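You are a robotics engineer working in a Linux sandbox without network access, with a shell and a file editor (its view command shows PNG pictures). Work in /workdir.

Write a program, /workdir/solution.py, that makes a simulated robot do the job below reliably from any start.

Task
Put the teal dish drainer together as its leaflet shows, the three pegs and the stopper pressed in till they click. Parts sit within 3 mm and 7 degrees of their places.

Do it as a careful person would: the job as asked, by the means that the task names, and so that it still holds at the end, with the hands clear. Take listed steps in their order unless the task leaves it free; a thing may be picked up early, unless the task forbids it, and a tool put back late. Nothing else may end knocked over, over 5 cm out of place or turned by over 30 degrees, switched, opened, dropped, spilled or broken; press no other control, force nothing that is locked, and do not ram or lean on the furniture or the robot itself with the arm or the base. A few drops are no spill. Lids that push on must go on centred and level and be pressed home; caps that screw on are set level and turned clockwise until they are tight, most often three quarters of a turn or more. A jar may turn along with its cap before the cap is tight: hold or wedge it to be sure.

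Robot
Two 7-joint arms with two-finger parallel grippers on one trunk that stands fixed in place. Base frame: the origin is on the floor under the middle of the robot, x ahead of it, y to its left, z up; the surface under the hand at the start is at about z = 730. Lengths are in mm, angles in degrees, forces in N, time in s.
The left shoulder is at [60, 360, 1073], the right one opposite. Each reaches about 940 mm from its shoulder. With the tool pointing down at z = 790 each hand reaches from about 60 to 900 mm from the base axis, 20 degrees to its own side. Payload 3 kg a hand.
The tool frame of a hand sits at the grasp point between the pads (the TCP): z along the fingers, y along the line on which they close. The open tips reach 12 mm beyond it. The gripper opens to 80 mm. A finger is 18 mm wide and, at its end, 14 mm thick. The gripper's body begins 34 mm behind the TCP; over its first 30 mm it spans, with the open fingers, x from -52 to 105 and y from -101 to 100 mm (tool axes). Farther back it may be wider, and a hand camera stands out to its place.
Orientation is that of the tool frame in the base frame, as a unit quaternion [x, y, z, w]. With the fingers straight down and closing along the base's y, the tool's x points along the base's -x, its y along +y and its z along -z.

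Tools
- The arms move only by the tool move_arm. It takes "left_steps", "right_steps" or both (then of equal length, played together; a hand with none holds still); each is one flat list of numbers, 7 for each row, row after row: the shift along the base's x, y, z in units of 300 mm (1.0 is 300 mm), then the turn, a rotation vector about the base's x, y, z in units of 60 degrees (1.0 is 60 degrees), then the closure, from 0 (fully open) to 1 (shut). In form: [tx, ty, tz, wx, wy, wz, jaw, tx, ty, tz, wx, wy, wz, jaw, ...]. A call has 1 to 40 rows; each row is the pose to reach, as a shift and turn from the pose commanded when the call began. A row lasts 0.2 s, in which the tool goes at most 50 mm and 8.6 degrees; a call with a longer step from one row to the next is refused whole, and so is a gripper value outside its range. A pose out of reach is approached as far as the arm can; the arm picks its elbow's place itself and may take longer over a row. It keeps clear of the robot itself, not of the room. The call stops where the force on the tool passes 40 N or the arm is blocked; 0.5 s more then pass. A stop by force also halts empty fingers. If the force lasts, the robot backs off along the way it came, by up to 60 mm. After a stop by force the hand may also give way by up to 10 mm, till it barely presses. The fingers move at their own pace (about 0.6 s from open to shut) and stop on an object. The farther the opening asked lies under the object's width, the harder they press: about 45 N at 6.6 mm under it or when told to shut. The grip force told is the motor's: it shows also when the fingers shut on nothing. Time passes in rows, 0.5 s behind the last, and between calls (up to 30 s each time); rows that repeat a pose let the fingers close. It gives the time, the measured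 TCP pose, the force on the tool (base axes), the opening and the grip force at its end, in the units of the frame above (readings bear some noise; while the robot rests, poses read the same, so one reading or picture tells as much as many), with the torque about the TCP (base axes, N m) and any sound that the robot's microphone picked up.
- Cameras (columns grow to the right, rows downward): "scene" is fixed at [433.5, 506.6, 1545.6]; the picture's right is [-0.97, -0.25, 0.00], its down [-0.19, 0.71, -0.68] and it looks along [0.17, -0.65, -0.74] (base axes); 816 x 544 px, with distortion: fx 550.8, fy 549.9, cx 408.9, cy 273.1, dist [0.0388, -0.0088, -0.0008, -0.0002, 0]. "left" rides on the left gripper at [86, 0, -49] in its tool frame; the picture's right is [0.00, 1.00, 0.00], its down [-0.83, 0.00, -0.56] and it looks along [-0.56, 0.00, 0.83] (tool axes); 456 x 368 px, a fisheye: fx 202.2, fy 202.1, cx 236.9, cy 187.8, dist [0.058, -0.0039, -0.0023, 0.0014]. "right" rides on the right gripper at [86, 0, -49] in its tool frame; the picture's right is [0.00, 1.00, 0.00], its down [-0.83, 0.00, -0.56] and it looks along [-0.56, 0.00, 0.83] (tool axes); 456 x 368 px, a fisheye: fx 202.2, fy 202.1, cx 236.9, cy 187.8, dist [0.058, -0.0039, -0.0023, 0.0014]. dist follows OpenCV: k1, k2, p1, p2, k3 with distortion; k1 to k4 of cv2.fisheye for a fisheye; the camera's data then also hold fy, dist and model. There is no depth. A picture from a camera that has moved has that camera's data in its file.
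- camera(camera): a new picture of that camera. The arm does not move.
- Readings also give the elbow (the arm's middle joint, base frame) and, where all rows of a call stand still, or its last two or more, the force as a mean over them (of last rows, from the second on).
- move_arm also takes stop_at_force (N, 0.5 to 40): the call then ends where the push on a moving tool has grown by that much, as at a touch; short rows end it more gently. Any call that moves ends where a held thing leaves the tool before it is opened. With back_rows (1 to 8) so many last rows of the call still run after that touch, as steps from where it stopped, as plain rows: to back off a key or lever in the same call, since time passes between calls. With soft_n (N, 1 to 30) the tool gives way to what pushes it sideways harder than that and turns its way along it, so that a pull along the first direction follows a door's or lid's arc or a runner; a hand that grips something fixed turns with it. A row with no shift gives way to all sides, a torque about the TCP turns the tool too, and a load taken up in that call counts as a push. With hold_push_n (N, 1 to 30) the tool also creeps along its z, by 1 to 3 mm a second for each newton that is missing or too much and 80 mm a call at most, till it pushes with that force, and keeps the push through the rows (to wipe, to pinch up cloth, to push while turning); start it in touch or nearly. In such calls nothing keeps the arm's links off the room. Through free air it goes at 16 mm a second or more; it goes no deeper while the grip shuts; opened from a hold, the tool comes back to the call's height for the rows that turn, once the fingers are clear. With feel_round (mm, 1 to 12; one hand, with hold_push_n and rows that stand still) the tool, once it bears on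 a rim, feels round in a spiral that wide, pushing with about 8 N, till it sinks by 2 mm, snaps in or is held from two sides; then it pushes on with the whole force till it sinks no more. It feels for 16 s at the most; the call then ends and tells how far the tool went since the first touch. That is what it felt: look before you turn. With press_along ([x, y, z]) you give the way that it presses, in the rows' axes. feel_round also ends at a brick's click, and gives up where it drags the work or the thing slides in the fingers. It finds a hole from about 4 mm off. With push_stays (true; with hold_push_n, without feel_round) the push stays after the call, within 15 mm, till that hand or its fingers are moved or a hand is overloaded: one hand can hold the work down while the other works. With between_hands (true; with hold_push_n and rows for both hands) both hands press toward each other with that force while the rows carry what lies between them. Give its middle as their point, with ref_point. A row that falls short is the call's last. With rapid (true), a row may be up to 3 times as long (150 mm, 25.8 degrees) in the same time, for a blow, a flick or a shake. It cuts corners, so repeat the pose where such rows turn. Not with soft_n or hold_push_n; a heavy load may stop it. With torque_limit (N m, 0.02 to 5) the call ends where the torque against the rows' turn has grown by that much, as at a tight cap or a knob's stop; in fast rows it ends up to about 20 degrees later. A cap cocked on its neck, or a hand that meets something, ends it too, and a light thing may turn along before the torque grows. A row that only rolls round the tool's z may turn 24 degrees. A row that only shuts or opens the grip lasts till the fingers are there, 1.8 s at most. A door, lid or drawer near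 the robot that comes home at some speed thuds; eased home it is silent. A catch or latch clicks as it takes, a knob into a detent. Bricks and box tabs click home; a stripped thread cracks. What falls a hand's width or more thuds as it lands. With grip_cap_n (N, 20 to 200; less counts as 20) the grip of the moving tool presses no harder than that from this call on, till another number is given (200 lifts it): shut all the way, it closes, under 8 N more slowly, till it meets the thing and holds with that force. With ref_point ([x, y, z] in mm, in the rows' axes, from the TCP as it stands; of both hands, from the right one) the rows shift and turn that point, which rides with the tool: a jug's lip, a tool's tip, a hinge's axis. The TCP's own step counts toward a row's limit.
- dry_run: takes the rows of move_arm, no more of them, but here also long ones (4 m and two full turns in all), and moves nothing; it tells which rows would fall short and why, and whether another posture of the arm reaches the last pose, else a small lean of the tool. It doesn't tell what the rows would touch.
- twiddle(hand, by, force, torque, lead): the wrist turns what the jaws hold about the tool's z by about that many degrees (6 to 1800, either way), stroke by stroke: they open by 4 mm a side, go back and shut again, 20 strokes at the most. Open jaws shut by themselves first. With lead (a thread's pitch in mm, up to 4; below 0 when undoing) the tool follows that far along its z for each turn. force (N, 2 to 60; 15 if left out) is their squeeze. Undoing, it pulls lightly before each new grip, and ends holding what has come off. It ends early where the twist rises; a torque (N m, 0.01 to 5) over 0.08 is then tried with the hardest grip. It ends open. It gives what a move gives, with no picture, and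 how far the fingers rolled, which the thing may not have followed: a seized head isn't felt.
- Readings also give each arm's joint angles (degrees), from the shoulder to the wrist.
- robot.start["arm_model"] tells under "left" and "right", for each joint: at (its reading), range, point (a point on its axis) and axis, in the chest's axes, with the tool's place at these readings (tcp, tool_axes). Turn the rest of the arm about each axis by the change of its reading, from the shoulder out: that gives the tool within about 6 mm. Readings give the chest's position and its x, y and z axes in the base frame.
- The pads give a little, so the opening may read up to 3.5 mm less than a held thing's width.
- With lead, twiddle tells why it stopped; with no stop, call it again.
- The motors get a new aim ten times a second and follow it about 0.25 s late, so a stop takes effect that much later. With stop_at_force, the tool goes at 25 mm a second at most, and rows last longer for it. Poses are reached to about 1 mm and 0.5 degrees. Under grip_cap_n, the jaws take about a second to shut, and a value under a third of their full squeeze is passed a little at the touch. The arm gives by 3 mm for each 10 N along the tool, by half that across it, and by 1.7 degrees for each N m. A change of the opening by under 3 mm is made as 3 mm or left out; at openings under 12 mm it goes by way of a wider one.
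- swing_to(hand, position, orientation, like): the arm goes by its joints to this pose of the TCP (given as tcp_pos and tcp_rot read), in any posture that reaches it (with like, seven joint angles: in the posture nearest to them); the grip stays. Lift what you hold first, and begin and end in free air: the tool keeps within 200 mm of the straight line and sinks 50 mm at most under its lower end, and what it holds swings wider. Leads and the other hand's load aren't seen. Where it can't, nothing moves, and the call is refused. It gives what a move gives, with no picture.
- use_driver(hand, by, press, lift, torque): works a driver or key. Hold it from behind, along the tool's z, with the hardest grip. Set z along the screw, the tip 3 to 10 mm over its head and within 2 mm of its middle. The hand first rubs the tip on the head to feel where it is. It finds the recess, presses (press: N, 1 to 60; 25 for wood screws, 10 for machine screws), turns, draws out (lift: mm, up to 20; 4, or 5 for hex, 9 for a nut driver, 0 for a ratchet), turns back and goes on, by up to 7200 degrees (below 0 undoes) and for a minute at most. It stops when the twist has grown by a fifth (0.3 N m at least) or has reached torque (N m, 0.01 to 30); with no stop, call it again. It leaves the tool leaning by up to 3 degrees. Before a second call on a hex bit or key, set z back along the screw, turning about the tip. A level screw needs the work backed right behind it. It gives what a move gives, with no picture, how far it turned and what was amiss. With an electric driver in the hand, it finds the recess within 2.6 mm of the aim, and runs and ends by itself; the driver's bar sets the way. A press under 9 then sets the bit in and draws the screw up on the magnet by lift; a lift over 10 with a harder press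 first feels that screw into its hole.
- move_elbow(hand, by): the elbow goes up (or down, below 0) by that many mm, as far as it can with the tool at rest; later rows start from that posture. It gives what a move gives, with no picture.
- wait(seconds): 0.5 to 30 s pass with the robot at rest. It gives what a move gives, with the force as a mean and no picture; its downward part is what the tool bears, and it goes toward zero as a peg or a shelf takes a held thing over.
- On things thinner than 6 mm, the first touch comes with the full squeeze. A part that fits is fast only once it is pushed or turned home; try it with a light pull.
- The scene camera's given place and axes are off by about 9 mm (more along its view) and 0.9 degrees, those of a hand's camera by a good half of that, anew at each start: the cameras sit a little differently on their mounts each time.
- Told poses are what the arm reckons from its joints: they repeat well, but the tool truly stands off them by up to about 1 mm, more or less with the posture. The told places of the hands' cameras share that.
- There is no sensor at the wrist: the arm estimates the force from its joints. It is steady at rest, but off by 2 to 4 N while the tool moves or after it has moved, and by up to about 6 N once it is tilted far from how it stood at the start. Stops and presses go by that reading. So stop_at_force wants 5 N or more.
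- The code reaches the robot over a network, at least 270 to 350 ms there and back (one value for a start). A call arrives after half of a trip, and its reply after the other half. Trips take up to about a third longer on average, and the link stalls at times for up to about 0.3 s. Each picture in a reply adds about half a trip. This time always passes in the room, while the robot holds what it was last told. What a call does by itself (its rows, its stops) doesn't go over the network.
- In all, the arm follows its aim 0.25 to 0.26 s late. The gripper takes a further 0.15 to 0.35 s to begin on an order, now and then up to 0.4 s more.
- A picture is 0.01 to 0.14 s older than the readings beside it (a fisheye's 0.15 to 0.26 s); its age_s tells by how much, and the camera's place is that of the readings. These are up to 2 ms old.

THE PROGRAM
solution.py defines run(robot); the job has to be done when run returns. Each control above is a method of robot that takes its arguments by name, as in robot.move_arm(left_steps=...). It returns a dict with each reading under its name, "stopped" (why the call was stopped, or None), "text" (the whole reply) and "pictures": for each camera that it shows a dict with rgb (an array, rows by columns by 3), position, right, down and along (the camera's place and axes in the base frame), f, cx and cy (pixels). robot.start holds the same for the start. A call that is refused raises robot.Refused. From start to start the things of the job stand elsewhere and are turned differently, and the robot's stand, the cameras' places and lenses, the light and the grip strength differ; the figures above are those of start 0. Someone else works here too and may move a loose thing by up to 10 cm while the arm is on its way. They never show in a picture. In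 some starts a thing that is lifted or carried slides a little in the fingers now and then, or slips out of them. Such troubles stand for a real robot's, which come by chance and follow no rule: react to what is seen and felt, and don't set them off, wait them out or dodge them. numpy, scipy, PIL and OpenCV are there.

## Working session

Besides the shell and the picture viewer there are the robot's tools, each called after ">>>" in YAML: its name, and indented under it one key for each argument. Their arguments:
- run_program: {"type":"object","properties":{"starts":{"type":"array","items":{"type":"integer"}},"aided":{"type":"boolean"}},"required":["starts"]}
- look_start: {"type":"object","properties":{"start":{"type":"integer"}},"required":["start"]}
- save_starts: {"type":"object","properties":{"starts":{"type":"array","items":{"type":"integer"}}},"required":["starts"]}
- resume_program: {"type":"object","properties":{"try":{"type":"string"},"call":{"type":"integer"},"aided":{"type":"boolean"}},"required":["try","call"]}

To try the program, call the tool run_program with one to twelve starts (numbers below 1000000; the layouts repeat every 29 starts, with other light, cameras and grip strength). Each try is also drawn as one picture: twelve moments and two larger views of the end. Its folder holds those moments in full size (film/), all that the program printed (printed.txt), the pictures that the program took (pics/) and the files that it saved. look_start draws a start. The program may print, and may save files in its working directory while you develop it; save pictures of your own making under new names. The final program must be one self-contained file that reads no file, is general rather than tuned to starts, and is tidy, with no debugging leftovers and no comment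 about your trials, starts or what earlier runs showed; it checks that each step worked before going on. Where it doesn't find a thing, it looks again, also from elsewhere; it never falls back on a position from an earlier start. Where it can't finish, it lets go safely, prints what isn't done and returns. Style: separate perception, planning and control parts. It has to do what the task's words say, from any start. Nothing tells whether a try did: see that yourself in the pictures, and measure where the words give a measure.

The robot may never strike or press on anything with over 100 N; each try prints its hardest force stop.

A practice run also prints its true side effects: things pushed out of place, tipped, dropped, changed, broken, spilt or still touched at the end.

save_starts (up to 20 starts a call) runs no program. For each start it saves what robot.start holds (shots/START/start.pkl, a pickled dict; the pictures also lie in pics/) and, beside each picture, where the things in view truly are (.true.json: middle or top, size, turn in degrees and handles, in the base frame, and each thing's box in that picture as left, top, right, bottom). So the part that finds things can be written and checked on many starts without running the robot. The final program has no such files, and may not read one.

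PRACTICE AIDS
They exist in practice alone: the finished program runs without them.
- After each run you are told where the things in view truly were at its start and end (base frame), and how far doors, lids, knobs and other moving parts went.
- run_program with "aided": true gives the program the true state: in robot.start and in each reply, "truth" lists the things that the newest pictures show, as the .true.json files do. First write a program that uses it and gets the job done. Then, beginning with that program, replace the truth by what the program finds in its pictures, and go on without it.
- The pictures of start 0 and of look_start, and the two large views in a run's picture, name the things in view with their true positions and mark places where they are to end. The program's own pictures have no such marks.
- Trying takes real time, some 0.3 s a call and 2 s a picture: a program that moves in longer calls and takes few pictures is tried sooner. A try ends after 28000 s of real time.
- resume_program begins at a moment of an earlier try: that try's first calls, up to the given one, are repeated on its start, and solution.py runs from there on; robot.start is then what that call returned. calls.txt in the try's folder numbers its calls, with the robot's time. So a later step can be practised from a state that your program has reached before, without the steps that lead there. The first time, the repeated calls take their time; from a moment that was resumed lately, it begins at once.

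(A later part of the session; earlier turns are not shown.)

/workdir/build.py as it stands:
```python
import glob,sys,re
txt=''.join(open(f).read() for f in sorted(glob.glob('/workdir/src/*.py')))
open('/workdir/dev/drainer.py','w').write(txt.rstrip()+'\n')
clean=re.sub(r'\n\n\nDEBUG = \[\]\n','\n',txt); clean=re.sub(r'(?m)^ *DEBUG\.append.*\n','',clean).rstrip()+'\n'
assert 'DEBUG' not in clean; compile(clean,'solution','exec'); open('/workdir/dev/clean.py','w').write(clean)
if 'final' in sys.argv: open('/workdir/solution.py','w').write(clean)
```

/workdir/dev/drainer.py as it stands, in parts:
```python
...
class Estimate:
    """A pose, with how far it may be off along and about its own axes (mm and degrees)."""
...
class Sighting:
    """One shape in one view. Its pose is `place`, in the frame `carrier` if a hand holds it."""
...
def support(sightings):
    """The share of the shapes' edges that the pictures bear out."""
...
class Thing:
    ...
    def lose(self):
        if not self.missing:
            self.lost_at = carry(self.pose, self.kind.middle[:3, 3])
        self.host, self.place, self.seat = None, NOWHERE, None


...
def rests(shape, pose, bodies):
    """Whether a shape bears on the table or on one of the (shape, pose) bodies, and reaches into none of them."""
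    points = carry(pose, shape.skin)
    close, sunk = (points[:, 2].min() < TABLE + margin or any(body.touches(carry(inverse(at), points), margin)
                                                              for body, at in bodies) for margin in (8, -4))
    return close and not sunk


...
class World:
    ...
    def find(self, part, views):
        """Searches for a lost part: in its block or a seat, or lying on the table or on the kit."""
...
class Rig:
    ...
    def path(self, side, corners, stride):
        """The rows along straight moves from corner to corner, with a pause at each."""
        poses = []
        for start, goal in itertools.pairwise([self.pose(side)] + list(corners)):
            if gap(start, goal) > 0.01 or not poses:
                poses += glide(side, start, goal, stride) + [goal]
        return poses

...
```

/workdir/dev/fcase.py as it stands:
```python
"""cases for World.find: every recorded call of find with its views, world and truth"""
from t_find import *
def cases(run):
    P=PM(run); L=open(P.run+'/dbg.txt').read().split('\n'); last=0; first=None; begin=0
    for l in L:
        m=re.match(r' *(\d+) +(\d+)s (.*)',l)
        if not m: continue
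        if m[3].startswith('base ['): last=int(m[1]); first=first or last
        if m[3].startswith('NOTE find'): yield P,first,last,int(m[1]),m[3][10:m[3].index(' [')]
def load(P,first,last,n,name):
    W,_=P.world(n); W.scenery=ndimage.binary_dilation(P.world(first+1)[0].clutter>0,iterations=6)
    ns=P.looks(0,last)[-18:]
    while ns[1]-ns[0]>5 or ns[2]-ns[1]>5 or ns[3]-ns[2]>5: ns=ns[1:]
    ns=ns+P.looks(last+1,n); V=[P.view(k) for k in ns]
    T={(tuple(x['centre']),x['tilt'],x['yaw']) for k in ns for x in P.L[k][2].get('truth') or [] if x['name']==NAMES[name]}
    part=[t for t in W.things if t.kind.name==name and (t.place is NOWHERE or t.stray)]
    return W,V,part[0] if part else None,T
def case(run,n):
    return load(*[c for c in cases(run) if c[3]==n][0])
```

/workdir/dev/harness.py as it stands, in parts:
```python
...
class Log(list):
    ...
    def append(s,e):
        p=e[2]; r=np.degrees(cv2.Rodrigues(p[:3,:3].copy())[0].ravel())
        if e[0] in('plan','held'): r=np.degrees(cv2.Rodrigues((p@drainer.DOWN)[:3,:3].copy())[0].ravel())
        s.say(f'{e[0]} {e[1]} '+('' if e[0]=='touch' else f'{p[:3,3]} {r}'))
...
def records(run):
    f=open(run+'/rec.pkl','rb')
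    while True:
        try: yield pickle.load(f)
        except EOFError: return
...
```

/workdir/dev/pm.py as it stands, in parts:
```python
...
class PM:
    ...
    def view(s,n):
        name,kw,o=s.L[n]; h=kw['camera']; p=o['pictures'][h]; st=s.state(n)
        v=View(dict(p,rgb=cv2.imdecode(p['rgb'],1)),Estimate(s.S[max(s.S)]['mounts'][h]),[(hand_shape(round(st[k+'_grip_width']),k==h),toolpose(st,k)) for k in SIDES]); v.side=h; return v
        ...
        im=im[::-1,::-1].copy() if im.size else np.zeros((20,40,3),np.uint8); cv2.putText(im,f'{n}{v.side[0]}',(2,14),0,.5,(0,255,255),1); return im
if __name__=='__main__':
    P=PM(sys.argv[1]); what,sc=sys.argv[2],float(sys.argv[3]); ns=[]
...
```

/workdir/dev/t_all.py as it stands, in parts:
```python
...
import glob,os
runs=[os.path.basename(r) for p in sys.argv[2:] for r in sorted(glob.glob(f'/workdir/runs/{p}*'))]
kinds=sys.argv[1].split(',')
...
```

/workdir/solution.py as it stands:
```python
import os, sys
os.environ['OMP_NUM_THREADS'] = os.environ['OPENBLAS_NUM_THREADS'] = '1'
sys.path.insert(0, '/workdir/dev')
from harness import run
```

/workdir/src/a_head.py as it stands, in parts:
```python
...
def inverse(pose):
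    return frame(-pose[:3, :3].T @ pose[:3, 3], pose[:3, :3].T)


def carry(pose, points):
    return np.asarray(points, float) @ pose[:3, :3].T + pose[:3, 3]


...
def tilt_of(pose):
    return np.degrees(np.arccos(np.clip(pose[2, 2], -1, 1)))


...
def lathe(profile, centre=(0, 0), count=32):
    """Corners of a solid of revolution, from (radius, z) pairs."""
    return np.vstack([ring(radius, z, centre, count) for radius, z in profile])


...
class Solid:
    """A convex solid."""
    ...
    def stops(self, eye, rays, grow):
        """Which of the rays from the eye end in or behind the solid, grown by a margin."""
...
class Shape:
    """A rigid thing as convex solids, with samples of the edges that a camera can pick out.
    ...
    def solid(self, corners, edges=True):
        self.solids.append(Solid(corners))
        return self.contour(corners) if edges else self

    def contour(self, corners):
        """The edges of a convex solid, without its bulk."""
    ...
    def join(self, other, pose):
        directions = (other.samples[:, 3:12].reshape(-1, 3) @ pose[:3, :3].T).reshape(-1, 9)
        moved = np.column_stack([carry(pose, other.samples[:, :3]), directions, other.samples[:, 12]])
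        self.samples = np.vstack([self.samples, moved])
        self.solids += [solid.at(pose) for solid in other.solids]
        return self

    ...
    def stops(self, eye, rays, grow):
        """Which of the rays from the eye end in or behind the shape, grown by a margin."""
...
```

>>> run_program:
  starts: [300,301,302,303,304,305,306,307,308]
  aided: true

```text
start 300: the program ran to its end; ended at 553 s after 214 calls; force stops 0; side effects: none; picture: runs/028_start300/film.png
truly, at the start (base frame, mm): drainer base middle [592.0, -16.0, 740.0], turned -162.0 degrees; bamboo rail middle [878.0, 244.0, 739.0], turned 48.0 degrees; bamboo rail middle [825.0, 27.0, 739.0], turned -70.0 degrees; plate divider middle [593.0, 216.0, 778.0], turned -69.0 degrees; plate divider middle [630.0, 231.0, 778.0], turned -69.0 degrees; plate divider middle [668.0, 245.0, 778.0], turned -69.0 degrees; plate divider middle [705.0, 259.0, 778.0], turned -69.0 degrees; plate divider middle [742.0, 274.0, 778.0], turned -69.0 degrees; cutlery cup middle [488.0, -328.0, 772.0], turned 58.0 degrees; cup partition middle [786.0, -327.0, 786.0], turned -95.0 degrees; brush pot middle [679.0, -245.0, 760.0], turned 157.0 degrees; glass peg middle [816.0, -142.0, 783.0], turned -88.0 degrees; glass peg middle [818.0, -187.0, 783.0], turned -88.0 degrees; glass peg middle [819.0, -232.0, 783.0], turned -88.0 degrees; drain stopper middle [688.0, -310.0, 739.0], turned 142.0 degrees; tube seal middle [495.0, 745.0, 747.0], turned -90.0 degrees
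truly, at the end (base frame, mm): drainer base middle [592.0, -16.0, 740.0], turned -162.0 degrees; bamboo rail middle [878.0, 244.0, 739.0], turned 48.0 degrees; bamboo rail middle [825.0, 27.0, 739.0], turned -70.0 degrees; plate divider middle [593.0, 216.0, 778.0], turned -69.0 degrees; plate divider middle [630.0, 231.0, 778.0], turned -69.0 degrees; plate divider middle [668.0, 245.0, 778.0], turned -69.0 degrees; plate divider middle [705.0, 259.0, 778.0], turned -69.0 degrees; plate divider middle [742.0, 274.0, 778.0], turned -69.0 degrees; cutlery cup middle [488.0, -328.0, 772.0], turned 58.0 degrees; cup partition middle [786.0, -327.0, 786.0], turned -95.0 degrees; brush pot middle [679.0, -245.0, 760.0], turned 157.0 degrees; glass peg middle [816.0, -142.0, 783.0], turned -88.0 degrees; glass peg middle [818.0, -187.0, 783.0], turned -88.0 degrees; glass peg middle [819.0, -232.0, 783.0], turned -88.0 degrees; drain stopper middle [462.0, 19.0, 746.0], turned 148.0 degrees; valve cover middle [570.0, -505.0, 749.0], turned -90.0 degrees
57 154s Looking again, as it was dropped for a test.
214 553s The drainer is together.

start 301: the program ran to its end; ended at 545 s after 210 calls; force stops 0; side effects: none; picture: runs/028_start301/film.png
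truly, at the start (base frame, mm): drainer base middle [640.0, -30.0, 740.0], turned -90.0 degrees; bamboo rail middle [424.0, 51.0, 739.0], turned -105.0 degrees; bamboo rail middle [789.0, -12.0, 739.0], turned 83.0 degrees; plate divider middle [606.0, 216.0, 778.0], turned -93.0 degrees; plate divider middle [646.0, 214.0, 778.0], turned -93.0 degrees; plate divider middle [686.0, 212.0, 778.0], turned -93.0 degrees; plate divider middle [726.0, 210.0, 778.0], turned -93.0 degrees; plate divider middle [766.0, 208.0, 778.0], turned -93.0 degrees; cutlery cup middle [604.0, -264.0, 772.0], turned -74.0 degrees; cup partition middle [760.0, -331.0, 786.0], turned -99.0 degrees; brush pot middle [465.0, -225.0, 760.0], turned -111.0 degrees; glass peg middle [798.0, -145.0, 783.0], turned -89.0 degrees; glass peg middle [799.0, -190.0, 783.0], turned -89.0 degrees; glass peg middle [800.0, -235.0, 783.0], turned -89.0 degrees; drain stopper middle [698.0, -284.0, 739.0], turned 63.0 degrees; divider block middle [686.0, 212.0, 741.0], turned -93.0 degrees
truly, at the end (base frame, mm): drainer base middle [640.0, -30.0, 740.0], turned -90.0 degrees; bamboo rail middle [424.0, 51.0, 739.0], turned -105.0 degrees; bamboo rail middle [789.0, -12.0, 739.0], turned 83.0 degrees; plate divider middle [606.0, 216.0, 778.0], turned -93.0 degrees; plate divider middle [646.0, 214.0, 778.0], turned -93.0 degrees; plate divider middle [686.0, 212.0, 778.0], turned -93.0 degrees; plate divider middle [726.0, 210.0, 778.0], turned -93.0 degrees; plate divider middle [766.0, 208.0, 778.0], turned -93.0 degrees; cutlery cup middle [604.0, -264.0, 772.0], turned -74.0 degrees; cup partition middle [760.0, -331.0, 786.0], turned -99.0 degrees; brush pot middle [465.0, -225.0, 760.0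], turned -111.0 degrees; glass peg middle [798.0, -145.0, 783.0], turned -89.0 degrees; glass peg middle [799.0, -190.0, 783.0], turned -89.0 degrees; glass peg middle [800.0, -235.0, 783.0], turned -89.0 degrees; drain stopper middle [566.0, -142.0, 746.0], turned 35.0 degrees; valve cover middle [570.0, -505.0, 749.0], turned -90.0 degrees
58 156s Looking again, as it was dropped for a test.
210 545s The drainer is together.

start 302: the program ran to its end; ended at 519 s after 203 calls; force stops 0; side effects: none; picture: runs/028_start302/film.png
truly, at the start (base frame, mm): drainer base middle [616.0, 29.0, 740.0], turned 175.0 degrees; bamboo rail middle [678.0, -256.0, 739.0], turned 85.0 degrees; bamboo rail middle [826.0, 121.0, 739.0], turned -83.0 degrees; plate divider middle [571.0, 222.0, 778.0], turned -73.0 degrees; plate divider middle [609.0, 234.0, 778.0], turned -73.0 degrees; plate divider middle [647.0, 246.0, 778.0], turned -73.0 degrees; plate divider middle [685.0, 258.0, 778.0], turned -73.0 degrees; plate divider middle [723.0, 269.0, 778.0], turned -73.0 degrees; cutlery cup middle [490.0, -326.0, 772.0], turned -72.0 degrees; cup partition middle [754.0, -309.0, 786.0], turned -73.0 degrees; brush pot middle [401.0, -175.0, 760.0], turned -11.0 degrees; glass peg middle [821.0, -109.0, 783.0], turned -81.0 degrees; glass peg middle [828.0, -154.0, 783.0], turned -81.0 degrees; glass peg middle [835.0, -198.0, 783.0], turned -81.0 degrees; drain stopper middle [866.0, -298.0, 739.0], turned 1.0 degrees; slotted block middle [754.0, -309.0, 743.0], turned -73.0 degrees
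truly, at the end (base frame, mm): drainer base middle [616.0, 29.0, 740.0], turned 175.0 degrees; bamboo rail middle [678.0, -256.0, 739.0], turned 85.0 degrees; bamboo rail middle [826.0, 121.0, 739.0], turned -83.0 degrees; plate divider middle [571.0, 222.0, 778.0], turned -73.0 degrees; plate divider middle [609.0, 234.0, 778.0], turned -73.0 degrees; plate divider middle [647.0, 246.0, 778.0], turned -73.0 degrees; plate divider middle [685.0, 258.0, 778.0], turned -73.0 degrees; plate divider middle [723.0, 269.0, 778.0], turned -73.0 degrees; cutlery cup middle [490.0, -326.0, 772.0], turned -72.0 degrees; cup partition middle [754.0, -309.0, 786.0], turned -73.0 degrees; brush pot middle [401.0, -175.0, 760.0], turned -11.0 degrees; glass peg middle [821.0, -109.0, 783.0], turned -81.0 degrees; glass peg middle [828.0, -154.0, 783.0], turned -81.0 degrees; glass peg middle [835.0, -198.0, 783.0], turned -81.0 degrees; drain stopper middle [511.0, 112.0, 746.0], turned -4.0 degrees; valve cover middle [570.0, -505.0, 749.0], turned -90.0 degrees
59 156s Looking again, as it was dropped for a test.
203 519s The drainer is together.

start 303: the program ran to its end; ended at 519 s after 211 calls; force stops 0; side effects: none; picture: runs/028_start303/film.png
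truly, at the start (base frame, mm): drainer base middle [651.0, -32.0, 740.0], turned -87.0 degrees; bamboo rail middle [452.0, 55.0, 739.0], turned 92.0 degrees; bamboo rail middle [850.0, 277.0, 739.0], turned -92.0 degrees; plate divider middle [521.0, 263.0, 778.0], turned -86.0 degrees; plate divider middle [561.0, 265.0, 778.0], turned -86.0 degrees; plate divider middle [601.0, 268.0, 778.0], turned -86.0 degrees; plate divider middle [641.0, 271.0, 778.0], turned -86.0 degrees; plate divider middle [681.0, 274.0, 778.0], turned -86.0 degrees; cutlery cup middle [642.0, -294.0, 772.0], turned 129.0 degrees; cup partition middle [771.0, -296.0, 786.0], turned -75.0 degrees; brush pot middle [469.0, -389.0, 760.0], turned 11.0 degrees; glass peg middle [799.0, -122.0, 783.0], turned -87.0 degrees; glass peg middle [802.0, -167.0, 783.0], turned -87.0 degrees; glass peg middle [805.0, -212.0, 783.0], turned -87.0 degrees; drain stopper middle [789.0, -383.0, 739.0], turned -23.0 degrees; divider block middle [601.0, 268.0, 741.0], turned -86.0 degrees
truly, at the end (base frame, mm): drainer base middle [651.0, -32.0, 740.0], turned -87.0 degrees; bamboo rail middle [452.0, 55.0, 739.0], turned 92.0 degrees; bamboo rail middle [850.0, 277.0, 739.0], turned -92.0 degrees; plate divider middle [521.0, 263.0, 778.0], turned -86.0 degrees; plate divider middle [561.0, 265.0, 778.0], turned -86.0 degrees; plate divider middle [601.0, 268.0, 778.0], turned -86.0 degrees; plate divider middle [641.0, 271.0, 778.0], turned -86.0 degrees; plate divider middle [681.0, 274.0, 778.0], turned -86.0 degrees; cutlery cup middle [642.0, -294.0, 772.0], turned 129.0 degrees; cup partition middle [771.0, -296.0, 786.0], turned -75.0 degrees; brush pot middle [469.0, -389.0, 760.0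], turned 11.0 degrees; glass peg middle [799.0, -122.0, 783.0], turned -87.0 degrees; glass peg middle [802.0, -167.0, 783.0], turned -87.0 degrees; glass peg middle [805.0, -212.0, 783.0], turned -87.0 degrees; drain stopper middle [584.0, -148.0, 746.0], turned -19.0 degrees; valve cover middle [570.0, -505.0, 749.0], turned -90.0 degrees
60 152s Looking again, as it was dropped for a test.
211 519s The drainer is together.

start 304: the program ran to its end; ended at 990 s after 392 calls; force stops 0; side effects: none; picture: runs/028_start304/film.png
truly, at the start (base frame, mm): drainer base middle [607.0, 25.0, 740.0], turned -178.0 degrees; bamboo rail middle [878.0, 237.0, 739.0], turned -87.0 degrees; bamboo rail middle [884.0, -58.0, 739.0], turned -77.0 degrees; plate divider middle [662.0, 288.0, 778.0], turned -120.0 degrees; plate divider middle [697.0, 268.0, 778.0], turned -120.0 degrees; plate divider middle [731.0, 248.0, 778.0], turned -120.0 degrees; plate divider middle [766.0, 228.0, 778.0], turned -120.0 degrees; plate divider middle [801.0, 208.0, 778.0], turned -120.0 degrees; cutlery cup middle [666.0, -178.0, 772.0], turned 131.0 degrees; cup partition middle [715.0, -361.0, 786.0], turned -99.0 degrees; brush pot middle [788.0, -350.0, 760.0], turned 79.0 degrees; glass peg middle [808.0, -95.0, 783.0], turned -95.0 degrees; glass peg middle [803.0, -140.0, 783.0], turned -95.0 degrees; glass peg middle [799.0, -185.0, 783.0], turned -95.0 degrees; drain stopper middle [452.0, -150.0, 739.0], turned 21.0 degrees; divider block middle [731.0, 248.0, 741.0], turned -120.0 degrees
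truly, at the end (base frame, mm): drainer base middle [607.0, 25.0, 740.0], turned -178.0 degrees; bamboo rail middle [878.0, 237.0, 739.0], turned -87.0 degrees; bamboo rail middle [884.0, -58.0, 739.0], turned -77.0 degrees; plate divider middle [662.0, 288.0, 778.0], turned -120.0 degrees; plate divider middle [697.0, 268.0, 778.0], turned -120.0 degrees; plate divider middle [731.0, 248.0, 778.0], turned -120.0 degrees; plate divider middle [766.0, 228.0, 778.0], turned -120.0 degrees; plate divider middle [801.0, 208.0, 778.0], turned -120.0 degrees; cutlery cup middle [666.0, -178.0, 772.0], turned 131.0 degrees; cup partition middle [715.0, -361.0, 786.0], turned -99.0 degrees; brush pot middle [788.0, -350.0, 760.0], turned 79.0 degrees; glass peg middle [808.0, -95.0, 783.0], turned -95.0 degrees; glass peg middle [803.0, -140.0, 783.0], turned -95.0 degrees; glass peg middle [799.0, -185.0, 783.0], turned -95.0 degrees; drain stopper middle [492.0, 96.0, 746.0], turned -176.0 degrees; valve cover middle [620.0, -505.0, 749.0], turned -90.0 degrees
56 144s Looking again, as it was dropped for a test.
176 459s Looking again, as a part slipped out of the right hand.
392 990s The drainer is together.

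start 305: the program ran to its end; ended at 1789 s after 696 calls; force stops 0; side effects: none; picture: runs/028_start305/film.png
truly, at the start (base frame, mm): drainer base middle [475.0, 78.0, 740.0], turned -29.0 degrees; bamboo rail middle [772.0, 148.0, 739.0], turned 103.0 degrees; bamboo rail middle [847.0, 235.0, 739.0], turned -89.0 degrees; plate divider middle [625.0, 336.0, 778.0], turned -89.0 degrees; plate divider middle [665.0, 336.0, 778.0], turned -89.0 degrees; plate divider middle [705.0, 337.0, 778.0], turned -89.0 degrees; plate divider middle [745.0, 338.0, 778.0], turned -89.0 degrees; plate divider middle [785.0, 338.0, 778.0], turned -89.0 degrees; cutlery cup middle [597.0, -257.0, 772.0], turned 110.0 degrees; cup partition middle [691.0, -178.0, 786.0], turned -99.0 degrees; brush pot middle [708.0, -262.0, 760.0], turned -161.0 degrees; glass peg middle [830.0, 22.0, 783.0], turned -92.0 degrees; glass peg middle [828.0, -23.0, 783.0], turned -92.0 degrees; glass peg middle [826.0, -68.0, 783.0], turned -92.0 degrees; drain stopper middle [788.0, -205.0, 739.0], turned 135.0 degrees; divider block middle [705.0, 337.0, 741.0], turned -89.0 degrees
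truly, at the end (base frame, mm): drainer base middle [474.0, 80.0, 740.0], turned -30.0 degrees; bamboo rail middle [772.0, 148.0, 739.0], turned 103.0 degrees; bamboo rail middle [847.0, 235.0, 739.0], turned -89.0 degrees; plate divider middle [625.0, 336.0, 778.0], turned -89.0 degrees; plate divider middle [665.0, 336.0, 778.0], turned -89.0 degrees; plate divider middle [705.0, 337.0, 778.0], turned -89.0 degrees; plate divider middle [745.0, 338.0, 778.0], turned -89.0 degrees; plate divider middle [785.0, 338.0, 778.0], turned -89.0 degrees; cutlery cup middle [597.0, -257.0, 772.0], turned 110.0 degrees; cup partition middle [691.0, -178.0, 786.0], turned -99.0 degrees; brush pot middle [708.0, -262.0, 760.0], turned -161.0 degrees; glass peg middle [830.0, 22.0, 783.0], turned -92.0 degrees; glass peg middle [828.0, -23.0, 783.0], turned -92.0 degrees; glass peg middle [826.0, -68.0, 783.0], turned -92.0 degrees; drain stopper middle [533.0, -41.0, 752.0], turned -23.0 degrees; valve cover middle [570.0, -405.0, 749.0], turned -90.0 degrees
53 145s Looking again, as it was dropped for a test.
167 439s Looking again, as the stopper did not click.
285 745s Looking again, as the fingers did not close on the stopper.
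379 991s Looking again, as the stopper did not click.
495 1284s Looking again, as the fingers did not close on the stopper.
601 1549s Looking again, as the stopper did not click.
695 1784s Looking again, as the stopper did not click.
696 1789s Not built in: stopper

start 306: the program ran to its end; ended at 585 s after 235 calls; force stops 0; side effects: none; picture: runs/028_start306/film.png
truly, at the start (base frame, mm): drainer base middle [529.0, -32.0, 740.0], turned 171.0 degrees; bamboo rail middle [773.0, 61.0, 739.0], turned -85.0 degrees; bamboo rail middle [843.0, 37.0, 739.0], turned -85.0 degrees; plate divider middle [460.0, 226.0, 778.0], turned -75.0 degrees; plate divider middle [499.0, 237.0, 778.0], turned -75.0 degrees; plate divider middle [537.0, 248.0, 778.0], turned -75.0 degrees; plate divider middle [576.0, 258.0, 778.0], turned -75.0 degrees; plate divider middle [615.0, 269.0, 778.0], turned -75.0 degrees; cutlery cup middle [635.0, -296.0, 772.0], turned 16.0 degrees; cup partition middle [809.0, -309.0, 786.0], turned -110.0 degrees; brush pot middle [708.0, -399.0, 760.0], turned 8.0 degrees; glass peg middle [801.0, -125.0, 783.0], turned -107.0 degrees; glass peg middle [788.0, -168.0, 783.0], turned -107.0 degrees; glass peg middle [775.0, -211.0, 783.0], turned -107.0 degrees; drain stopper middle [793.0, -66.0, 739.0], turned 154.0 degrees; divider block middle [537.0, 248.0, 741.0], turned -75.0 degrees
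truly, at the end (base frame, mm): drainer base middle [529.0, -32.0, 740.0], turned 171.0 degrees; bamboo rail middle [773.0, 61.0, 739.0], turned -85.0 degrees; bamboo rail middle [843.0, 37.0, 739.0], turned -85.0 degrees; plate divider middle [460.0, 226.0, 778.0], turned -75.0 degrees; plate divider middle [499.0, 237.0, 778.0], turned -75.0 degrees; plate divider middle [537.0, 248.0, 778.0], turned -75.0 degrees; plate divider middle [576.0, 258.0, 778.0], turned -75.0 degrees; plate divider middle [615.0, 269.0, 778.0], turned -75.0 degrees; cutlery cup middle [635.0, -296.0, 772.0], turned 16.0 degrees; cup partition middle [809.0, -309.0, 786.0], turned -110.0 degrees; brush pot middle [708.0, -399.0, 760.0], turned 8.0 degrees; glass peg middle [801.0, -125.0, 783.0], turned -107.0 degrees; glass peg middle [788.0, -168.0, 783.0], turned -107.0 degrees; glass peg middle [775.0, -211.0, 783.0], turned -107.0 degrees; drain stopper middle [430.0, 60.0, 746.0], turned 154.0 degrees; valve cover middle [570.0, -505.0, 749.0], turned -90.0 degrees
54 141s Looking again, as it was dropped for a test.
235 585s The drainer is together.

start 307: the program ran to its end; ended at 595 s after 229 calls; force stops 0; side effects: none; picture: runs/028_start307/film.png
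truly, at the start (base frame, mm): drainer base middle [622.0, -24.0, 740.0], turned -104.0 degrees; bamboo rail middle [804.0, 53.0, 739.0], turned -92.0 degrees; bamboo rail middle [842.0, 30.0, 739.0], turned -90.0 degrees; plate divider middle [600.0, 224.0, 778.0], turned -77.0 degrees; plate divider middle [639.0, 233.0, 778.0], turned -77.0 degrees; plate divider middle [678.0, 243.0, 778.0], turned -77.0 degrees; plate divider middle [717.0, 252.0, 778.0], turned -77.0 degrees; plate divider middle [756.0, 261.0, 778.0], turned -77.0 degrees; cutlery cup middle [619.0, -273.0, 772.0], turned -14.0 degrees; cup partition middle [740.0, -321.0, 786.0], turned -73.0 degrees; brush pot middle [822.0, -315.0, 760.0], turned -11.0 degrees; glass peg middle [801.0, -152.0, 783.0], turned -91.0 degrees; glass peg middle [800.0, -197.0, 783.0], turned -91.0 degrees; glass peg middle [800.0, -242.0, 783.0], turned -91.0 degrees; drain stopper middle [411.0, -236.0, 739.0], turned 130.0 degrees; divider block middle [678.0, 243.0, 741.0], turned -77.0 degrees
truly, at the end (base frame, mm): drainer base middle [622.0, -24.0, 740.0], turned -104.0 degrees; bamboo rail middle [804.0, 53.0, 739.0], turned -92.0 degrees; bamboo rail middle [842.0, 30.0, 739.0], turned -90.0 degrees; plate divider middle [600.0, 224.0, 778.0], turned -77.0 degrees; plate divider middle [639.0, 233.0, 778.0], turned -77.0 degrees; plate divider middle [678.0, 243.0, 778.0], turned -77.0 degrees; plate divider middle [717.0, 252.0, 778.0], turned -77.0 degrees; plate divider middle [756.0, 261.0, 778.0], turned -77.0 degrees; cutlery cup middle [619.0, -273.0, 772.0], turned -14.0 degrees; cup partition middle [740.0, -321.0, 786.0], turned -73.0 degrees; brush pot middle [822.0, -315.0, 760.0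], turned -11.0 degrees; glass peg middle [801.0, -152.0, 783.0], turned -91.0 degrees; glass peg middle [800.0, -197.0, 783.0], turned -91.0 degrees; glass peg middle [800.0, -242.0, 783.0], turned -91.0 degrees; drain stopper middle [524.0, -115.0, 746.0], turned 139.0 degrees; valve cover middle [570.0, -505.0, 749.0], turned -90.0 degrees
56 149s Looking again, as it was dropped for a test.
104 285s Looking again, as the stopper is not where it was.
229 595s The drainer is together.

start 308: the program ran to its end; ended at 627 s after 253 calls; force stops 0; side effects: none; picture: runs/028_start308/film.png
truly, at the start (base frame, mm): drainer base middle [556.0, -128.0, 740.0], turned 173.0 degrees; bamboo rail middle [793.0, 58.0, 739.0], turned 94.0 degrees; bamboo rail middle [846.0, -68.0, 739.0], turned -88.0 degrees; plate divider middle [510.0, 112.0, 778.0], turned -103.0 degrees; plate divider middle [549.0, 103.0, 778.0], turned -103.0 degrees; plate divider middle [588.0, 94.0, 778.0], turned -103.0 degrees; plate divider middle [627.0, 85.0, 778.0], turned -103.0 degrees; plate divider middle [666.0, 76.0, 778.0], turned -103.0 degrees; cutlery cup middle [457.0, -338.0, 772.0], turned -169.0 degrees; cup partition middle [751.0, -372.0, 786.0], turned -81.0 degrees; brush pot middle [618.0, -328.0, 760.0], turned 176.0 degrees; glass peg middle [782.0, -205.0, 783.0], turned -60.0 degrees; glass peg middle [805.0, -244.0, 783.0], turned -60.0 degrees; glass peg middle [827.0, -283.0, 783.0], turned -60.0 degrees; drain stopper middle [678.0, -374.0, 739.0], turned -24.0 degrees; valve cover middle [570.0, -555.0, 749.0], turned -90.0 degrees
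truly, at the end (base frame, mm): drainer base middle [556.0, -129.0, 740.0], turned 173.0 degrees; bamboo rail middle [793.0, 58.0, 739.0], turned 94.0 degrees; bamboo rail middle [846.0, -68.0, 739.0], turned -88.0 degrees; plate divider middle [510.0, 112.0, 778.0], turned -103.0 degrees; plate divider middle [549.0, 103.0, 778.0], turned -103.0 degrees; plate divider middle [588.0, 94.0, 778.0], turned -103.0 degrees; plate divider middle [627.0, 85.0, 778.0], turned -103.0 degrees; plate divider middle [666.0, 76.0, 778.0], turned -103.0 degrees; cutlery cup middle [457.0, -338.0, 772.0], turned -169.0 degrees; cup partition middle [751.0, -372.0, 786.0], turned -81.0 degrees; brush pot middle [618.0, -328.0, 760.0], turned 176.0 degrees; glass peg middle [782.0, -205.0, 783.0], turned -60.0 degrees; glass peg middle [805.0, -244.0, 783.0], turned -60.0 degrees; glass peg middle [827.0, -283.0, 783.0], turned -60.0 degrees; drain stopper middle [453.0, -42.0, 746.0], turned 23.0 degrees; valve cover middle [570.0, -555.0, 749.0], turned -90.0 degrees
57 147s Looking again, as it was dropped for a test.
253 627s The drainer is together.
```

```bash
cd /workdir && python3 dev/summ.py 028 305 307 304 && grep -n "NOTE find\|cands\|^ *[0-9]* *[0-9]*s stopper" runs/028_start305/dbg.txt | sed 's/array//g; s/  */ /g' | cut -c1-260
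```

```text
028_start304  |45 sto r3.0 @55 heard thud @56 NOTE DROPPED stopper at [492.6  96.7 880.3] @56 PRINT Looking again, as it was dropped for a test. @165 NOTE find stopper [0.09, 0.7] [553.3 144.1 742. ] [-70.3  67.6 -67.6] |166 REL r2.9 @176 STOP stopped in row 16 (right hand): the held thing left the tool; the commanded pose is n @176 PRINT Looking again, as a part slipped out of the right hand. @295 NOTE find stopper [0.54] [ 473.2 -175.8  742. ] [102.2  41.7 103.3] |297 RES l5.3 @311 NOTE meet (0.54, 0.58) [ 2.   2.2 -1.3] [ 5.7 -1.6  0.1] SLID1@327(0.33,0.55 [-1. 0.1 -2.3]) t3.0 p2.5 @347 NOTE thumb 2.5 True  [0. 0. 0.] [0. 0. 0.] @392 PRINT The drainer is together. @392 cpu 190 mem 489 

028_start305  |41 sto r3.0 @52 heard thud @53 NOTE DROPPED stopper at [563.2 -57.5 880.8] @53 PRINT Looking again, as it was dropped for a test. @160 NOTE find stopper [0.79, 0.74, 0.77] [535.  -40.4 737.3] [  4.1  -1.4 -29.3] @166 NOTE thumb 6.8 False  [0. 0. 0.] [0. 0. 0.] @167 PRINT Looking again, as the stopper did not click. @276 NOTE find stopper [0.78, 0.78, 0.8] [535.6 -41.  761.3] [179.3   0.3  -8.1] |278 RES l6.3 @285 PRINT Looking again, as the fingers did not close on the stopper. @372 NOTE find stopper [0.84, 0.81, 0.78] [534.2 -41.  736.8] [  0.4   0.  -29.6] @378 NOTE thumb 6.9 False  [0. 0. 0.] [0. 0. 0.] @379 PRINT Looking again, as the stopper did not click. @486 NOTE find stopper [0.78, 0.73, 0.79] [534.9 -40.7 760.8] [177.9  -0.2  -4.7] |488 RES r6.2 @491 stopper 0.52 [0.4 0.5 0. ] @495 PRINT Looking again, as the fingers did not close on the stopper. @594 NOTE find stopper [0.79, 0.78, 0.71] [534.1 -41.5 736.8] [ -3.2  -2.5 -29.7] @600 NOTE thumb 6.8 False  [0. 0. 0.] [0. 0. 0.] @601 PRINT Looking again, as the stopper did not click. @688 NOTE find stopper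 [0.77, 0.77, 0.7] [533.6 -40.  736.7] [  2.5   0.5 -29.4] @694 NOTE thumb 7.1 False  [0. 0. 0.] [0. 0. 0.] @695 PRINT Looking again, as the stopper did not click. @696 PRINT Not built in: stopper @696 cpu 324 mem 470 

028_start307  |45 sto r3.1 @56 NOTE DROPPED stopper at [ 411.3 -236.3  806.1] @56 PRINT Looking again, as it was dropped for a test. |101 sto r3.1 @104 stopper 0.12 [ 5.8 -6. 0. ] @104 PRINT Looking again, as the stopper is not where it was. |149 sto r3.8 t1.7 p1.5 @183 NOTE thumb 2.2 True  [0. 0. 0.] [0. 0. 0.] @229 PRINT The drainer is together. @229 cpu 123 mem 394 

10: 40 88s stopper [0.82, 0.46, 0.34, 0.43, 0.46] [ 788.4 -205.6 730. ] [0. 0. 0.]
34: 94 237s stopper [0.58, 0.41, 0.39, 0.35, 0.4] [ 560.8 -491.1 730. ] [0. 0. 0.]
45: 160 400s cands [(([535., -40., 737.]), 4, 0.79), (([535., -41., 737.]), 1, 0.74), (([535., -41., 761.]), 176, (0.77)), (([535., -41., 761.]), 176, (0.75)), (([536., -41., 761.]), 173, 0.75), (([538., -36., 759.]), 147, 0.68), (([541., -40., 758.]), 145, 0.
46: 160 400s NOTE find stopper [0.79, 0.74, 0.77] [535. -40.4 737.3] [ 4.1 -1.4 -29.3]
58: 210 534s stopper [0.53, 0.31, 0.41, 0.41, 0.51] [ 794.7 -628.4 730. ] [0. 0. 0.]
71: 276 697s cands [(([534., -42., 738.]), 3, 0.78), (([534., -42., 738.]), 3, 0.78), (([536., -41., 761.]), 175, 0.8), (([536., -41., 761.]), 175, 0.76), (([536., -41., 761.]), 175, 0.76), (([538., -41., 761.]), 166, 0.73), (([535., -41., 737.]), 3, (0.72)), 
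72: 276 697s NOTE find stopper [0.78, 0.78, 0.8] [535.6 -41. 761.3] [179.3 0.3 -8.1]
84: 325 835s stopper [0.49, 0.46, 0.29, 0.4, 0.5, 0.48] [ 789.4 -632.2 730. ] [0. 0. 0.]
95: 372 957s cands [(([534., -41., 737.]), 0, 0.84), (([534., -41., 737.]), 1, 0.81), (([535., -41., 761.]), 177, (0.78)), (([535., -41., 761.]), 177, (0.76)), (([535., -40., 761.]), 173, (0.74)), (([535., -42., 761.]), 174, (0.73)), (([530., -45., 760.]), 152
96: 372 957s NOTE find stopper [0.84, 0.81, 0.78] [534.2 -41. 736.8] [ 0.4 0. -29.6]
108: 420 1083s stopper [0.48, 0.45, 0.39, 0.34, 0.41] [ 561.4 -494.9 730. ] [0. 0. 0.]
120: 486 1241s cands [(([534., -40., 737.]), 3, 0.78), (([535., -42., 737.]), 7, 0.73), (([535., -41., 761.]), 176, 0.79), (([535., -41., 761.]), 176, 0.79), (([535., -43., 761.]), 170, 0.78), (([540., -41., 759.]), 150, 0.73), (([534., -45., 760.]), 163, 0.72
121: 486 1241s NOTE find stopper [0.78, 0.73, 0.79] [534.9 -40.7 760.8] [177.9 -0.2 -4.7]
133: 538 1375s stopper [0.49, 0.3, 0.41, 0.52, 0.42, 0.46] [ 665.8 -402. 730. ] [0. 0. 0.]
144: 594 1515s cands [(([534., -42., 737.]), 4, 0.79), (([533., -41., 737.]), 3, 0.78), (([532., -46., 759.]), 153, 0.71), (([532., -46., 760.]), 153, 0.71), (([538., -34., 759.]), 140, 0.7), (([538., -41., 761.]), 159, (0.67)), (([534., -41., 737.]), 2, (0.67
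145: 594 1515s NOTE find stopper [0.79, 0.78, 0.71] [534.1 -41.5 736.8] [ -3.2 -2.5 -29.7]
157: 641 1638s stopper [0.47, 0.44, 0.41, 0.32, 0.51] [ 793.6 -628.7 730. ] [0. 0. 0.]
168: 688 1755s cands [(([534., -40., 737.]), 4, 0.77), (([534., -40., 737.]), 3, 0.77), (([534., -41., 738.]), 0, (0.7)), (([534., -40., 761.]), 177, (0.69)), (([534., -41., 761.]), 176, (0.68)), (([525., -47., 753.]), 110, 0.65), (([534., -42., 737.]), 5, (0.
169: 688 1755s NOTE find stopper [0.77, 0.77, 0.7] [533.6 -40. 736.7] [ 2.5 0.5 -29.4]
```

```bash
cd /workdir && export OMP_NUM_THREADS=1 && ./py - <<'EOF'
import harness
last=None
for i,(name,kw,o) in enumerate(harness.records('runs/028_start305')):
    if isinstance(o,str): continue
    for x in o.get('truth') or []:
        if x['name']=='drain stopper':
            k=(tuple(x['centre']),x.get('tilt'))
            if k!=last: print(i,k,end='; '); last=k
EOF
cat dev/calls.py dev/crop.py
```

```text
0 ((788.0, -205.0, 739.0), 0); 48 ((788.0, -205.0, 740.0), 0); 49 ((788.0, -205.0, 766.0), 0); 50 ((787.0, -205.0, 870.0), 0); 51 ((612.0, -92.0, 868.0), 0); 52 ((534.0, -41.0, 752.0), 180); 494 ((533.0, -41.0, 752.0), 180); import sys; from harness import *
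run,a,b=sys.argv[1],int(sys.argv[2]),int(sys.argv[3])
for i,(n,k,o) in enumerate(records('runs/'+run)):
    if a<=i<=b and n!='camera':
        if isinstance(o,str): print(i,n,o); continue
        s=[x for x in k if x.endswith('_steps')]
        if n=='dry_run' or not s: print(i,n,o['text'][:100]); continue
        h=s[0][:-6]; r=np.array(k[s[0]]).reshape(-1,7)
        print(i,h,len(r),'last',r[-1,:3]*300,r[-1,3:6]*60,round(80*(1-r[-1,6])),{x:v for x,v in k.items() if x not in s and x!='press_along'},'->',np.array(o[h+'_tcp_pos']),'F',np.array(o[h+'_wrist_force']),'w',o[h+'_grip_width'],o.get('heard') or '',(o['stopped'] or '')[:60])
"""crop.py RUN x y z half_mm calls... : raw crops round a point, with the overlay beside"""
from pm import *
P=PM(sys.argv[1]); c=np.array(list(map(float,sys.argv[2:5]))); half=float(sys.argv[5]); ns=[]; T=int(__import__('os').environ.get('T',170))
for a in sys.argv[6:]: ns+=P.looks(*map(int,a.split('-'))) if '-' in a else [int(a)]
out=[]
for n in ns:
    v=P.view(n); q=v.project(c[None])[0]; r=max(6,half*202/np.linalg.norm(v.eye-c))
    if not v.sees(c[None])[0] or r<float(__import__('os').environ.get('MINR',0)): continue
    M=np.array([[T/2/r,0,T/2-q[0]*T/2/r],[0,T/2/r,T/2-q[1]*T/2/r]]); im=cv2.warpAffine(v.picture['rgb'],M,(T,T),flags=cv2.INTER_CUBIC)[::-1,::-1,::-1]
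    im=(255*(im/255.)**float(__import__('os').environ.get('G',.7))).astype(np.uint8).copy(); cv2.putText(im,f'{n}{v.side[0]}',(2,14),0,.5,(0,255,255),1); out.append(im)
cv2.imwrite('/workdir/v/pm.png',tile(out,1200))
```

```bash
cd /workdir && export OMP_NUM_THREADS=1 && ./py dev/calls.py 028_start305 279 286 | sed 's/  */ /g'; ./py dev/calls.py 028_start305 490 495 | sed 's/  */ /g'; grep -n "RESCUE" runs/028_start305/dbg.txt; MINR=12 T=130 ./py dev/crop.py 028_start305 534 -41 752 22 95-160
```

```text
279 left 16 last [ 84.5 -471.3 -178. ] [ 2. 0.4 29.9] 36 {} -> [534.1 -41.6 871.6] F [ 0.3 0.5 -0.2] w 36.5 
280 left 13 last [ 0.6 0.4 -59.7] [-0.1 0.1 0.1] 36 {'stop_at_force': 7.0} -> [534.9 -41.5 812.4] F [-2.5 -0.2 0.9] w 36.5 
282 left 7 last [ -0.3 0.7 -28.5] [-0.1 0.1 0.1] 36 {'stop_at_force': 7.0} -> [535. -40.4 783.3] F [-1.4 1.1 2.5] w 36.5 
283 left 7 last [ -0.4 -0.4 -29.9] [ 0.4 -0. 0.1] 36 {'stop_at_force': 7.0} -> [534.2 -40.4 753.7] F [-1. 1.4 1.3] w 36.5 
284 left 5 last [0. 0. 0.] [0. 0. 0.] 0 {} -> [534.3 -40.8 754. ] F [-1.1 1.5 0.7] w 25.5 
285 left 5 last [0. 0. 0.] [0. 0. 0.] 36 {} -> [534.3 -40.8 754. ] F [-0.8 1.2 0.5] w 35.5 
286 left 19 last [-84.3 470.8 296. ] [ -2.1 -0.5 -30.1] 36 {} -> [ 449.7 430.3 1049.5] F [0.2 0.8 1.3] w 35.5 
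490 right 13 last [ 0.3 -0.8 -59.8] [ 0.1 -0.1 0.1] 36 {'stop_at_force': 7.0} -> [534.5 -41.6 811.2] F [-0.2 0.2 -0.3] w 35.5 
492 right 7 last [ 0.4 0.9 -27.9] [0. 0. 0.1] 36 {'stop_at_force': 7.0} -> [535. -41. 783.8] F [-0.3 -0.8 -0.3] w 35.5 
493 right 8 last [ -0.1 0.3 -31. ] [0. 0. 0.1] 36 {'stop_at_force': 7.0} -> [534.5 -40.3 752.7] F [0.6 0. 1.3] w 35.5 
494 right 5 last [0. 0. 0.] [0. 0. 0.] 0 {} -> [534.5 -40.5 752.6] F [ 0.1 -0.8 2.3] w 26.5 
495 right 5 last [0. 0. 0.] [0. 0. 0.] 36 {} -> [534.5 -40.4 752.6] F [ 0.2 -0.1 1.2] w 36.5 
73: 278   697s plan ('RESCUE', 'left', (6.3), 36) [-0.4  0.2  5.5] [-172.5   46.2    7.1]
122: 488  1241s plan ('RESCUE', 'right', (6.2), 36) [-0.2  0.3  5.5] [-154.4   89.2    4.4]
```

View /workdir/v/pm.png

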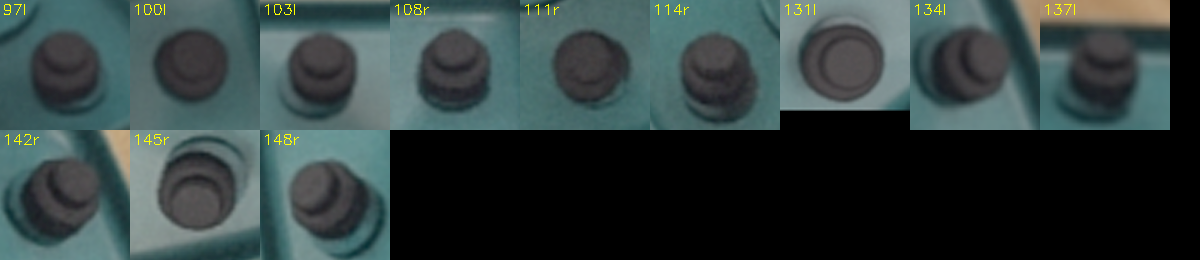

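```bash
cd /workdir && export OMP_NUM_THREADS=1 && cat > dev/t_stop.py <<'EOF'
"""collect the stopper candidates of every recorded find, with silhouette and inner edge scores"""
from fcase import *
import glob,os,pickle
def inner_shape():
    s=Shape(2).contour(lathe([(11.6,7.4),(11.6,17.6)])).contour(lathe([(7.5,.5),(7.5,7)]))
    s.solids=[Solid(lathe([(11.3,7.6),(11.3,17.4)])),Solid(lathe([(7.3,.7),(7.3,7.5)]))]
    s.samples=s.samples[~((np.abs(s.samples[:,2]-7)<.05)&(np.hypot(*s.samples[:,:2].T)<8))]
    return s
IN=inner_shape()
def scores(views,pose,blockers):
    sil=STOPPER.shape.at(np.eye(4)); sil.silhouette_only=True; out=[]
    A=[Sighting(v,sil,Estimate(pose),blockers,hand_margin=.7) for v in views]
    B=[Sighting(v,IN,Estimate(pose),blockers,hand_margin=.7) for v in views]
    for b in B:
        eye=carry(inverse(pose),b.view.eye); core=Shape().solid(lathe([(10.3,8.6),(10.3,16.4)])).solid(lathe([(6.3,1.7),(6.3,9)]))
        keep=core.stops(eye,3*(b.points-eye),0) if len(b.points) else np.zeros(0,bool); b.points,b.tangents=b.points[keep],b.tangents[keep]
    return support(A),sum(len(a.points) for a in A),support(B),sum(len(b.points) for b in B)
if __name__=='__main__':
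  rows=[]; tum=drainer.tumble; got=[]
  def spy(*a,**k): r=tum(*a,**k); got.append((a[0],r[0],r[1],a[3])); return r
  drainer.tumble=spy
  for run in [os.path.basename(r) for p in sys.argv[2:] for r in sorted(glob.glob(f'/workdir/runs/{p}*'))]:
    seen=[]
    for c in cases(run):
        if c[4]!='stopper': continue
        W,V,t,T=load(*c)
        if t is None or seen.count(T)>1 or not T: continue
        seen.append(T); drainer.DEBUG=[]; t.lose(); del got[:]; W.find(t,V); C=[]
        for views,pose,b,bl in got:
            mid=(pose@STOPPER.middle)[:3,3]
            if b>.35 and rests(STOPPER.shape,pose,bl):
                right=any(np.linalg.norm(mid-e[0])<3.5 and abs(tilt_of(pose)-e[1])<18 for e in T)
                C.append((right,round(tilt_of(pose)),b,*scores(views,pose,bl)))
        rows.append((run[-3:],c[3],list(T)[0][1],C))
  pickle.dump(rows,open(sys.argv[1],'wb'))
EOF
(./py dev/t_stop.py /tmp/s1.pkl 024_start150 024_start154 024_start169 024_start172 027_start236 028_start300 028_start301 > /tmp/s1.txt 2>&1 &); timeout 560 ./py dev/t_stop.py /tmp/s2.pkl 028_start302 028_start303 028_start304 028_start305 028_start306 028_start308; sleep 15; cat /tmp/s1.txt; cat > /tmp/ev.py <<'EOF'
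import pickle
rows=pickle.load(open('/tmp/s1.pkl','rb'))+pickle.load(open('/tmp/s2.pkl','rb'))
F={'now':lambda c:c[2],'sil':lambda c:c[3],'mean':lambda c:(c[3]*c[4]+c[5]*c[6])/(c[4]+c[6]),'llr.2':lambda c:c[3]+(c[5]-.2)*c[6]/c[4],'now+':lambda c:c[2]+(c[5]-.2)*c[6]/c[4]}
print(list(F))
for run,n,tilt,C in rows:
    R=[c for c in C if c[0]]; X=[c for c in C if not c[0]]
    if not R: print(run,n,tilt,'no right one'); continue
    r=max(R,key=F['now']); x=max(X,key=F['now']) if X else None
    print(run,n,tilt,' '.join(f'{max(map(f,R))-max(map(f,X),default=0):5.2f}' for f in F.values()),f'| right in {r[5]:.2f} x{r[6]/r[4]:.2f}',x and f'wrong {x[1]} in {x[5]:.2f} x{x[6]/x[4]:.2f}')
EOF
python3 /tmp/ev.py
```

```text
Traceback (most recent call last):
  File "/tmp/ev.py", line 2, in <module>
    rows=pickle.load(open('/tmp/s1.pkl','rb'))+pickle.load(open('/tmp/s2.pkl','rb'))
                     ~~~~^^^^^^^^^^^^^^^^^^^^
FileNotFoundError: [Errno 2] No such file or directory: '/tmp/s1.pkl'
```

```bash
cd /workdir && for i in $(seq 100); do [ -f /tmp/s1.pkl ] && break; pgrep -f t_stop.py >/dev/null || break; sleep 5; done; cat /tmp/s1.txt; ls -la /tmp/s?.pkl; python3 /tmp/ev.py
```

```text
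-rw-r--r-- 1 agent agent 15204 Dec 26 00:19 /tmp/s1.pkl
-rw-r--r-- 1 agent agent 12952 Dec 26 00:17 /tmp/s2.pkl
['now', 'sil', 'mean', 'llr.2', 'now+']
150 98 180  0.10  0.08  0.10  0.20  0.22 | right in 0.43 x0.59 wrong 158 in 0.26 x0.45
150 147 180  0.07  0.05  0.11  0.19  0.21 | right in 0.46 x0.60 wrong 158 in 0.23 x0.60
150 349 180  0.04  0.04 -0.01  0.04  0.05 | right in 0.21 x0.37 wrong 161 in 0.20 x0.24
150 390 180  0.09  0.09  0.09  0.12  0.11 | right in 0.23 x0.34 wrong 61 in 0.17 x0.31
154 147 0  0.09  0.04  0.11  0.04  0.09 | right in 0.38 x0.26 wrong 175 in 0.29 x0.57
169 125 43  0.18  0.15  0.20  0.15  0.17 | right in 0.33 x0.20 wrong 172 in 0.26 x0.61
172 164 0  0.12  0.08  0.16  0.14  0.21 | right in 0.60 x0.30 wrong 21 in 0.22 x0.27
236 164 125  0.05  0.08  0.04  0.15  0.13 | right in 0.33 x0.55 wrong 6 in 0.15 x0.22
236 264 122  0.04  0.05  0.03  0.11  0.09 | right in 0.30 x0.48 wrong 16 in 0.21 x0.25
236 382 142 -0.03  0.01 -0.02  0.11  0.08 | right in 0.39 x0.57 wrong 13 in 0.22 x0.27
236 656 135 -0.00  0.03  0.01  0.12  0.08 | right in 0.30 x0.47 wrong 13 in 0.16 x0.26
236 781 128  0.05  0.08  0.02  0.11  0.08 | right in 0.29 x0.47 wrong 6 in 0.20 x0.26
300 160 0  0.03  0.00  0.08  0.04  0.06 | right in 0.50 x0.27 wrong 174 in 0.28 x0.64
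301 157 0  0.11  0.05  0.21  0.18  0.24 | right in 0.61 x0.24 wrong 179 in 0.14 x0.66
302 150 0  0.12  0.07  0.21  0.17  0.23 | right in 0.63 x0.31 wrong 176 in 0.24 x0.67
303 158 0  0.05  0.03  0.15  0.13  0.16 | right in 0.38 x0.17 wrong 161 in 0.14 x0.66
304 165 90  0.07  0.06  0.05  0.11  0.12 | right in 0.37 x0.39 wrong 20 in 0.25 x0.25
304 295 90  0.11  0.11  0.15  0.17  0.17 | right in 0.43 x0.35 wrong 8 in 0.24 x0.41
305 160 180  0.01  0.01 -0.08  0.11  0.08 | right in 0.41 x0.68 wrong 1 in 0.32 x0.26
305 276 180  0.05  0.05 -0.05  0.17  0.17 | right in 0.45 x0.68 wrong 3 in 0.50 x0.18
305 594 180 -0.09 -0.07 -0.12  0.01 -0.01 | right in 0.33 x0.70 wrong 3 in 0.44 x0.25
305 688 180 -0.03  0.01 -0.06  0.09  0.05 | right in 0.39 x0.66 wrong 3 in 0.42 x0.24
306 154 0  0.04  0.04  0.13  0.13  0.13 | right in 0.45 x0.23 wrong 173 in 0.16 x0.67
308 175 45  0.18  0.15  0.16  0.16  0.19 | right in 0.31 x0.32 wrong 171 in 0.22 x0.63
```

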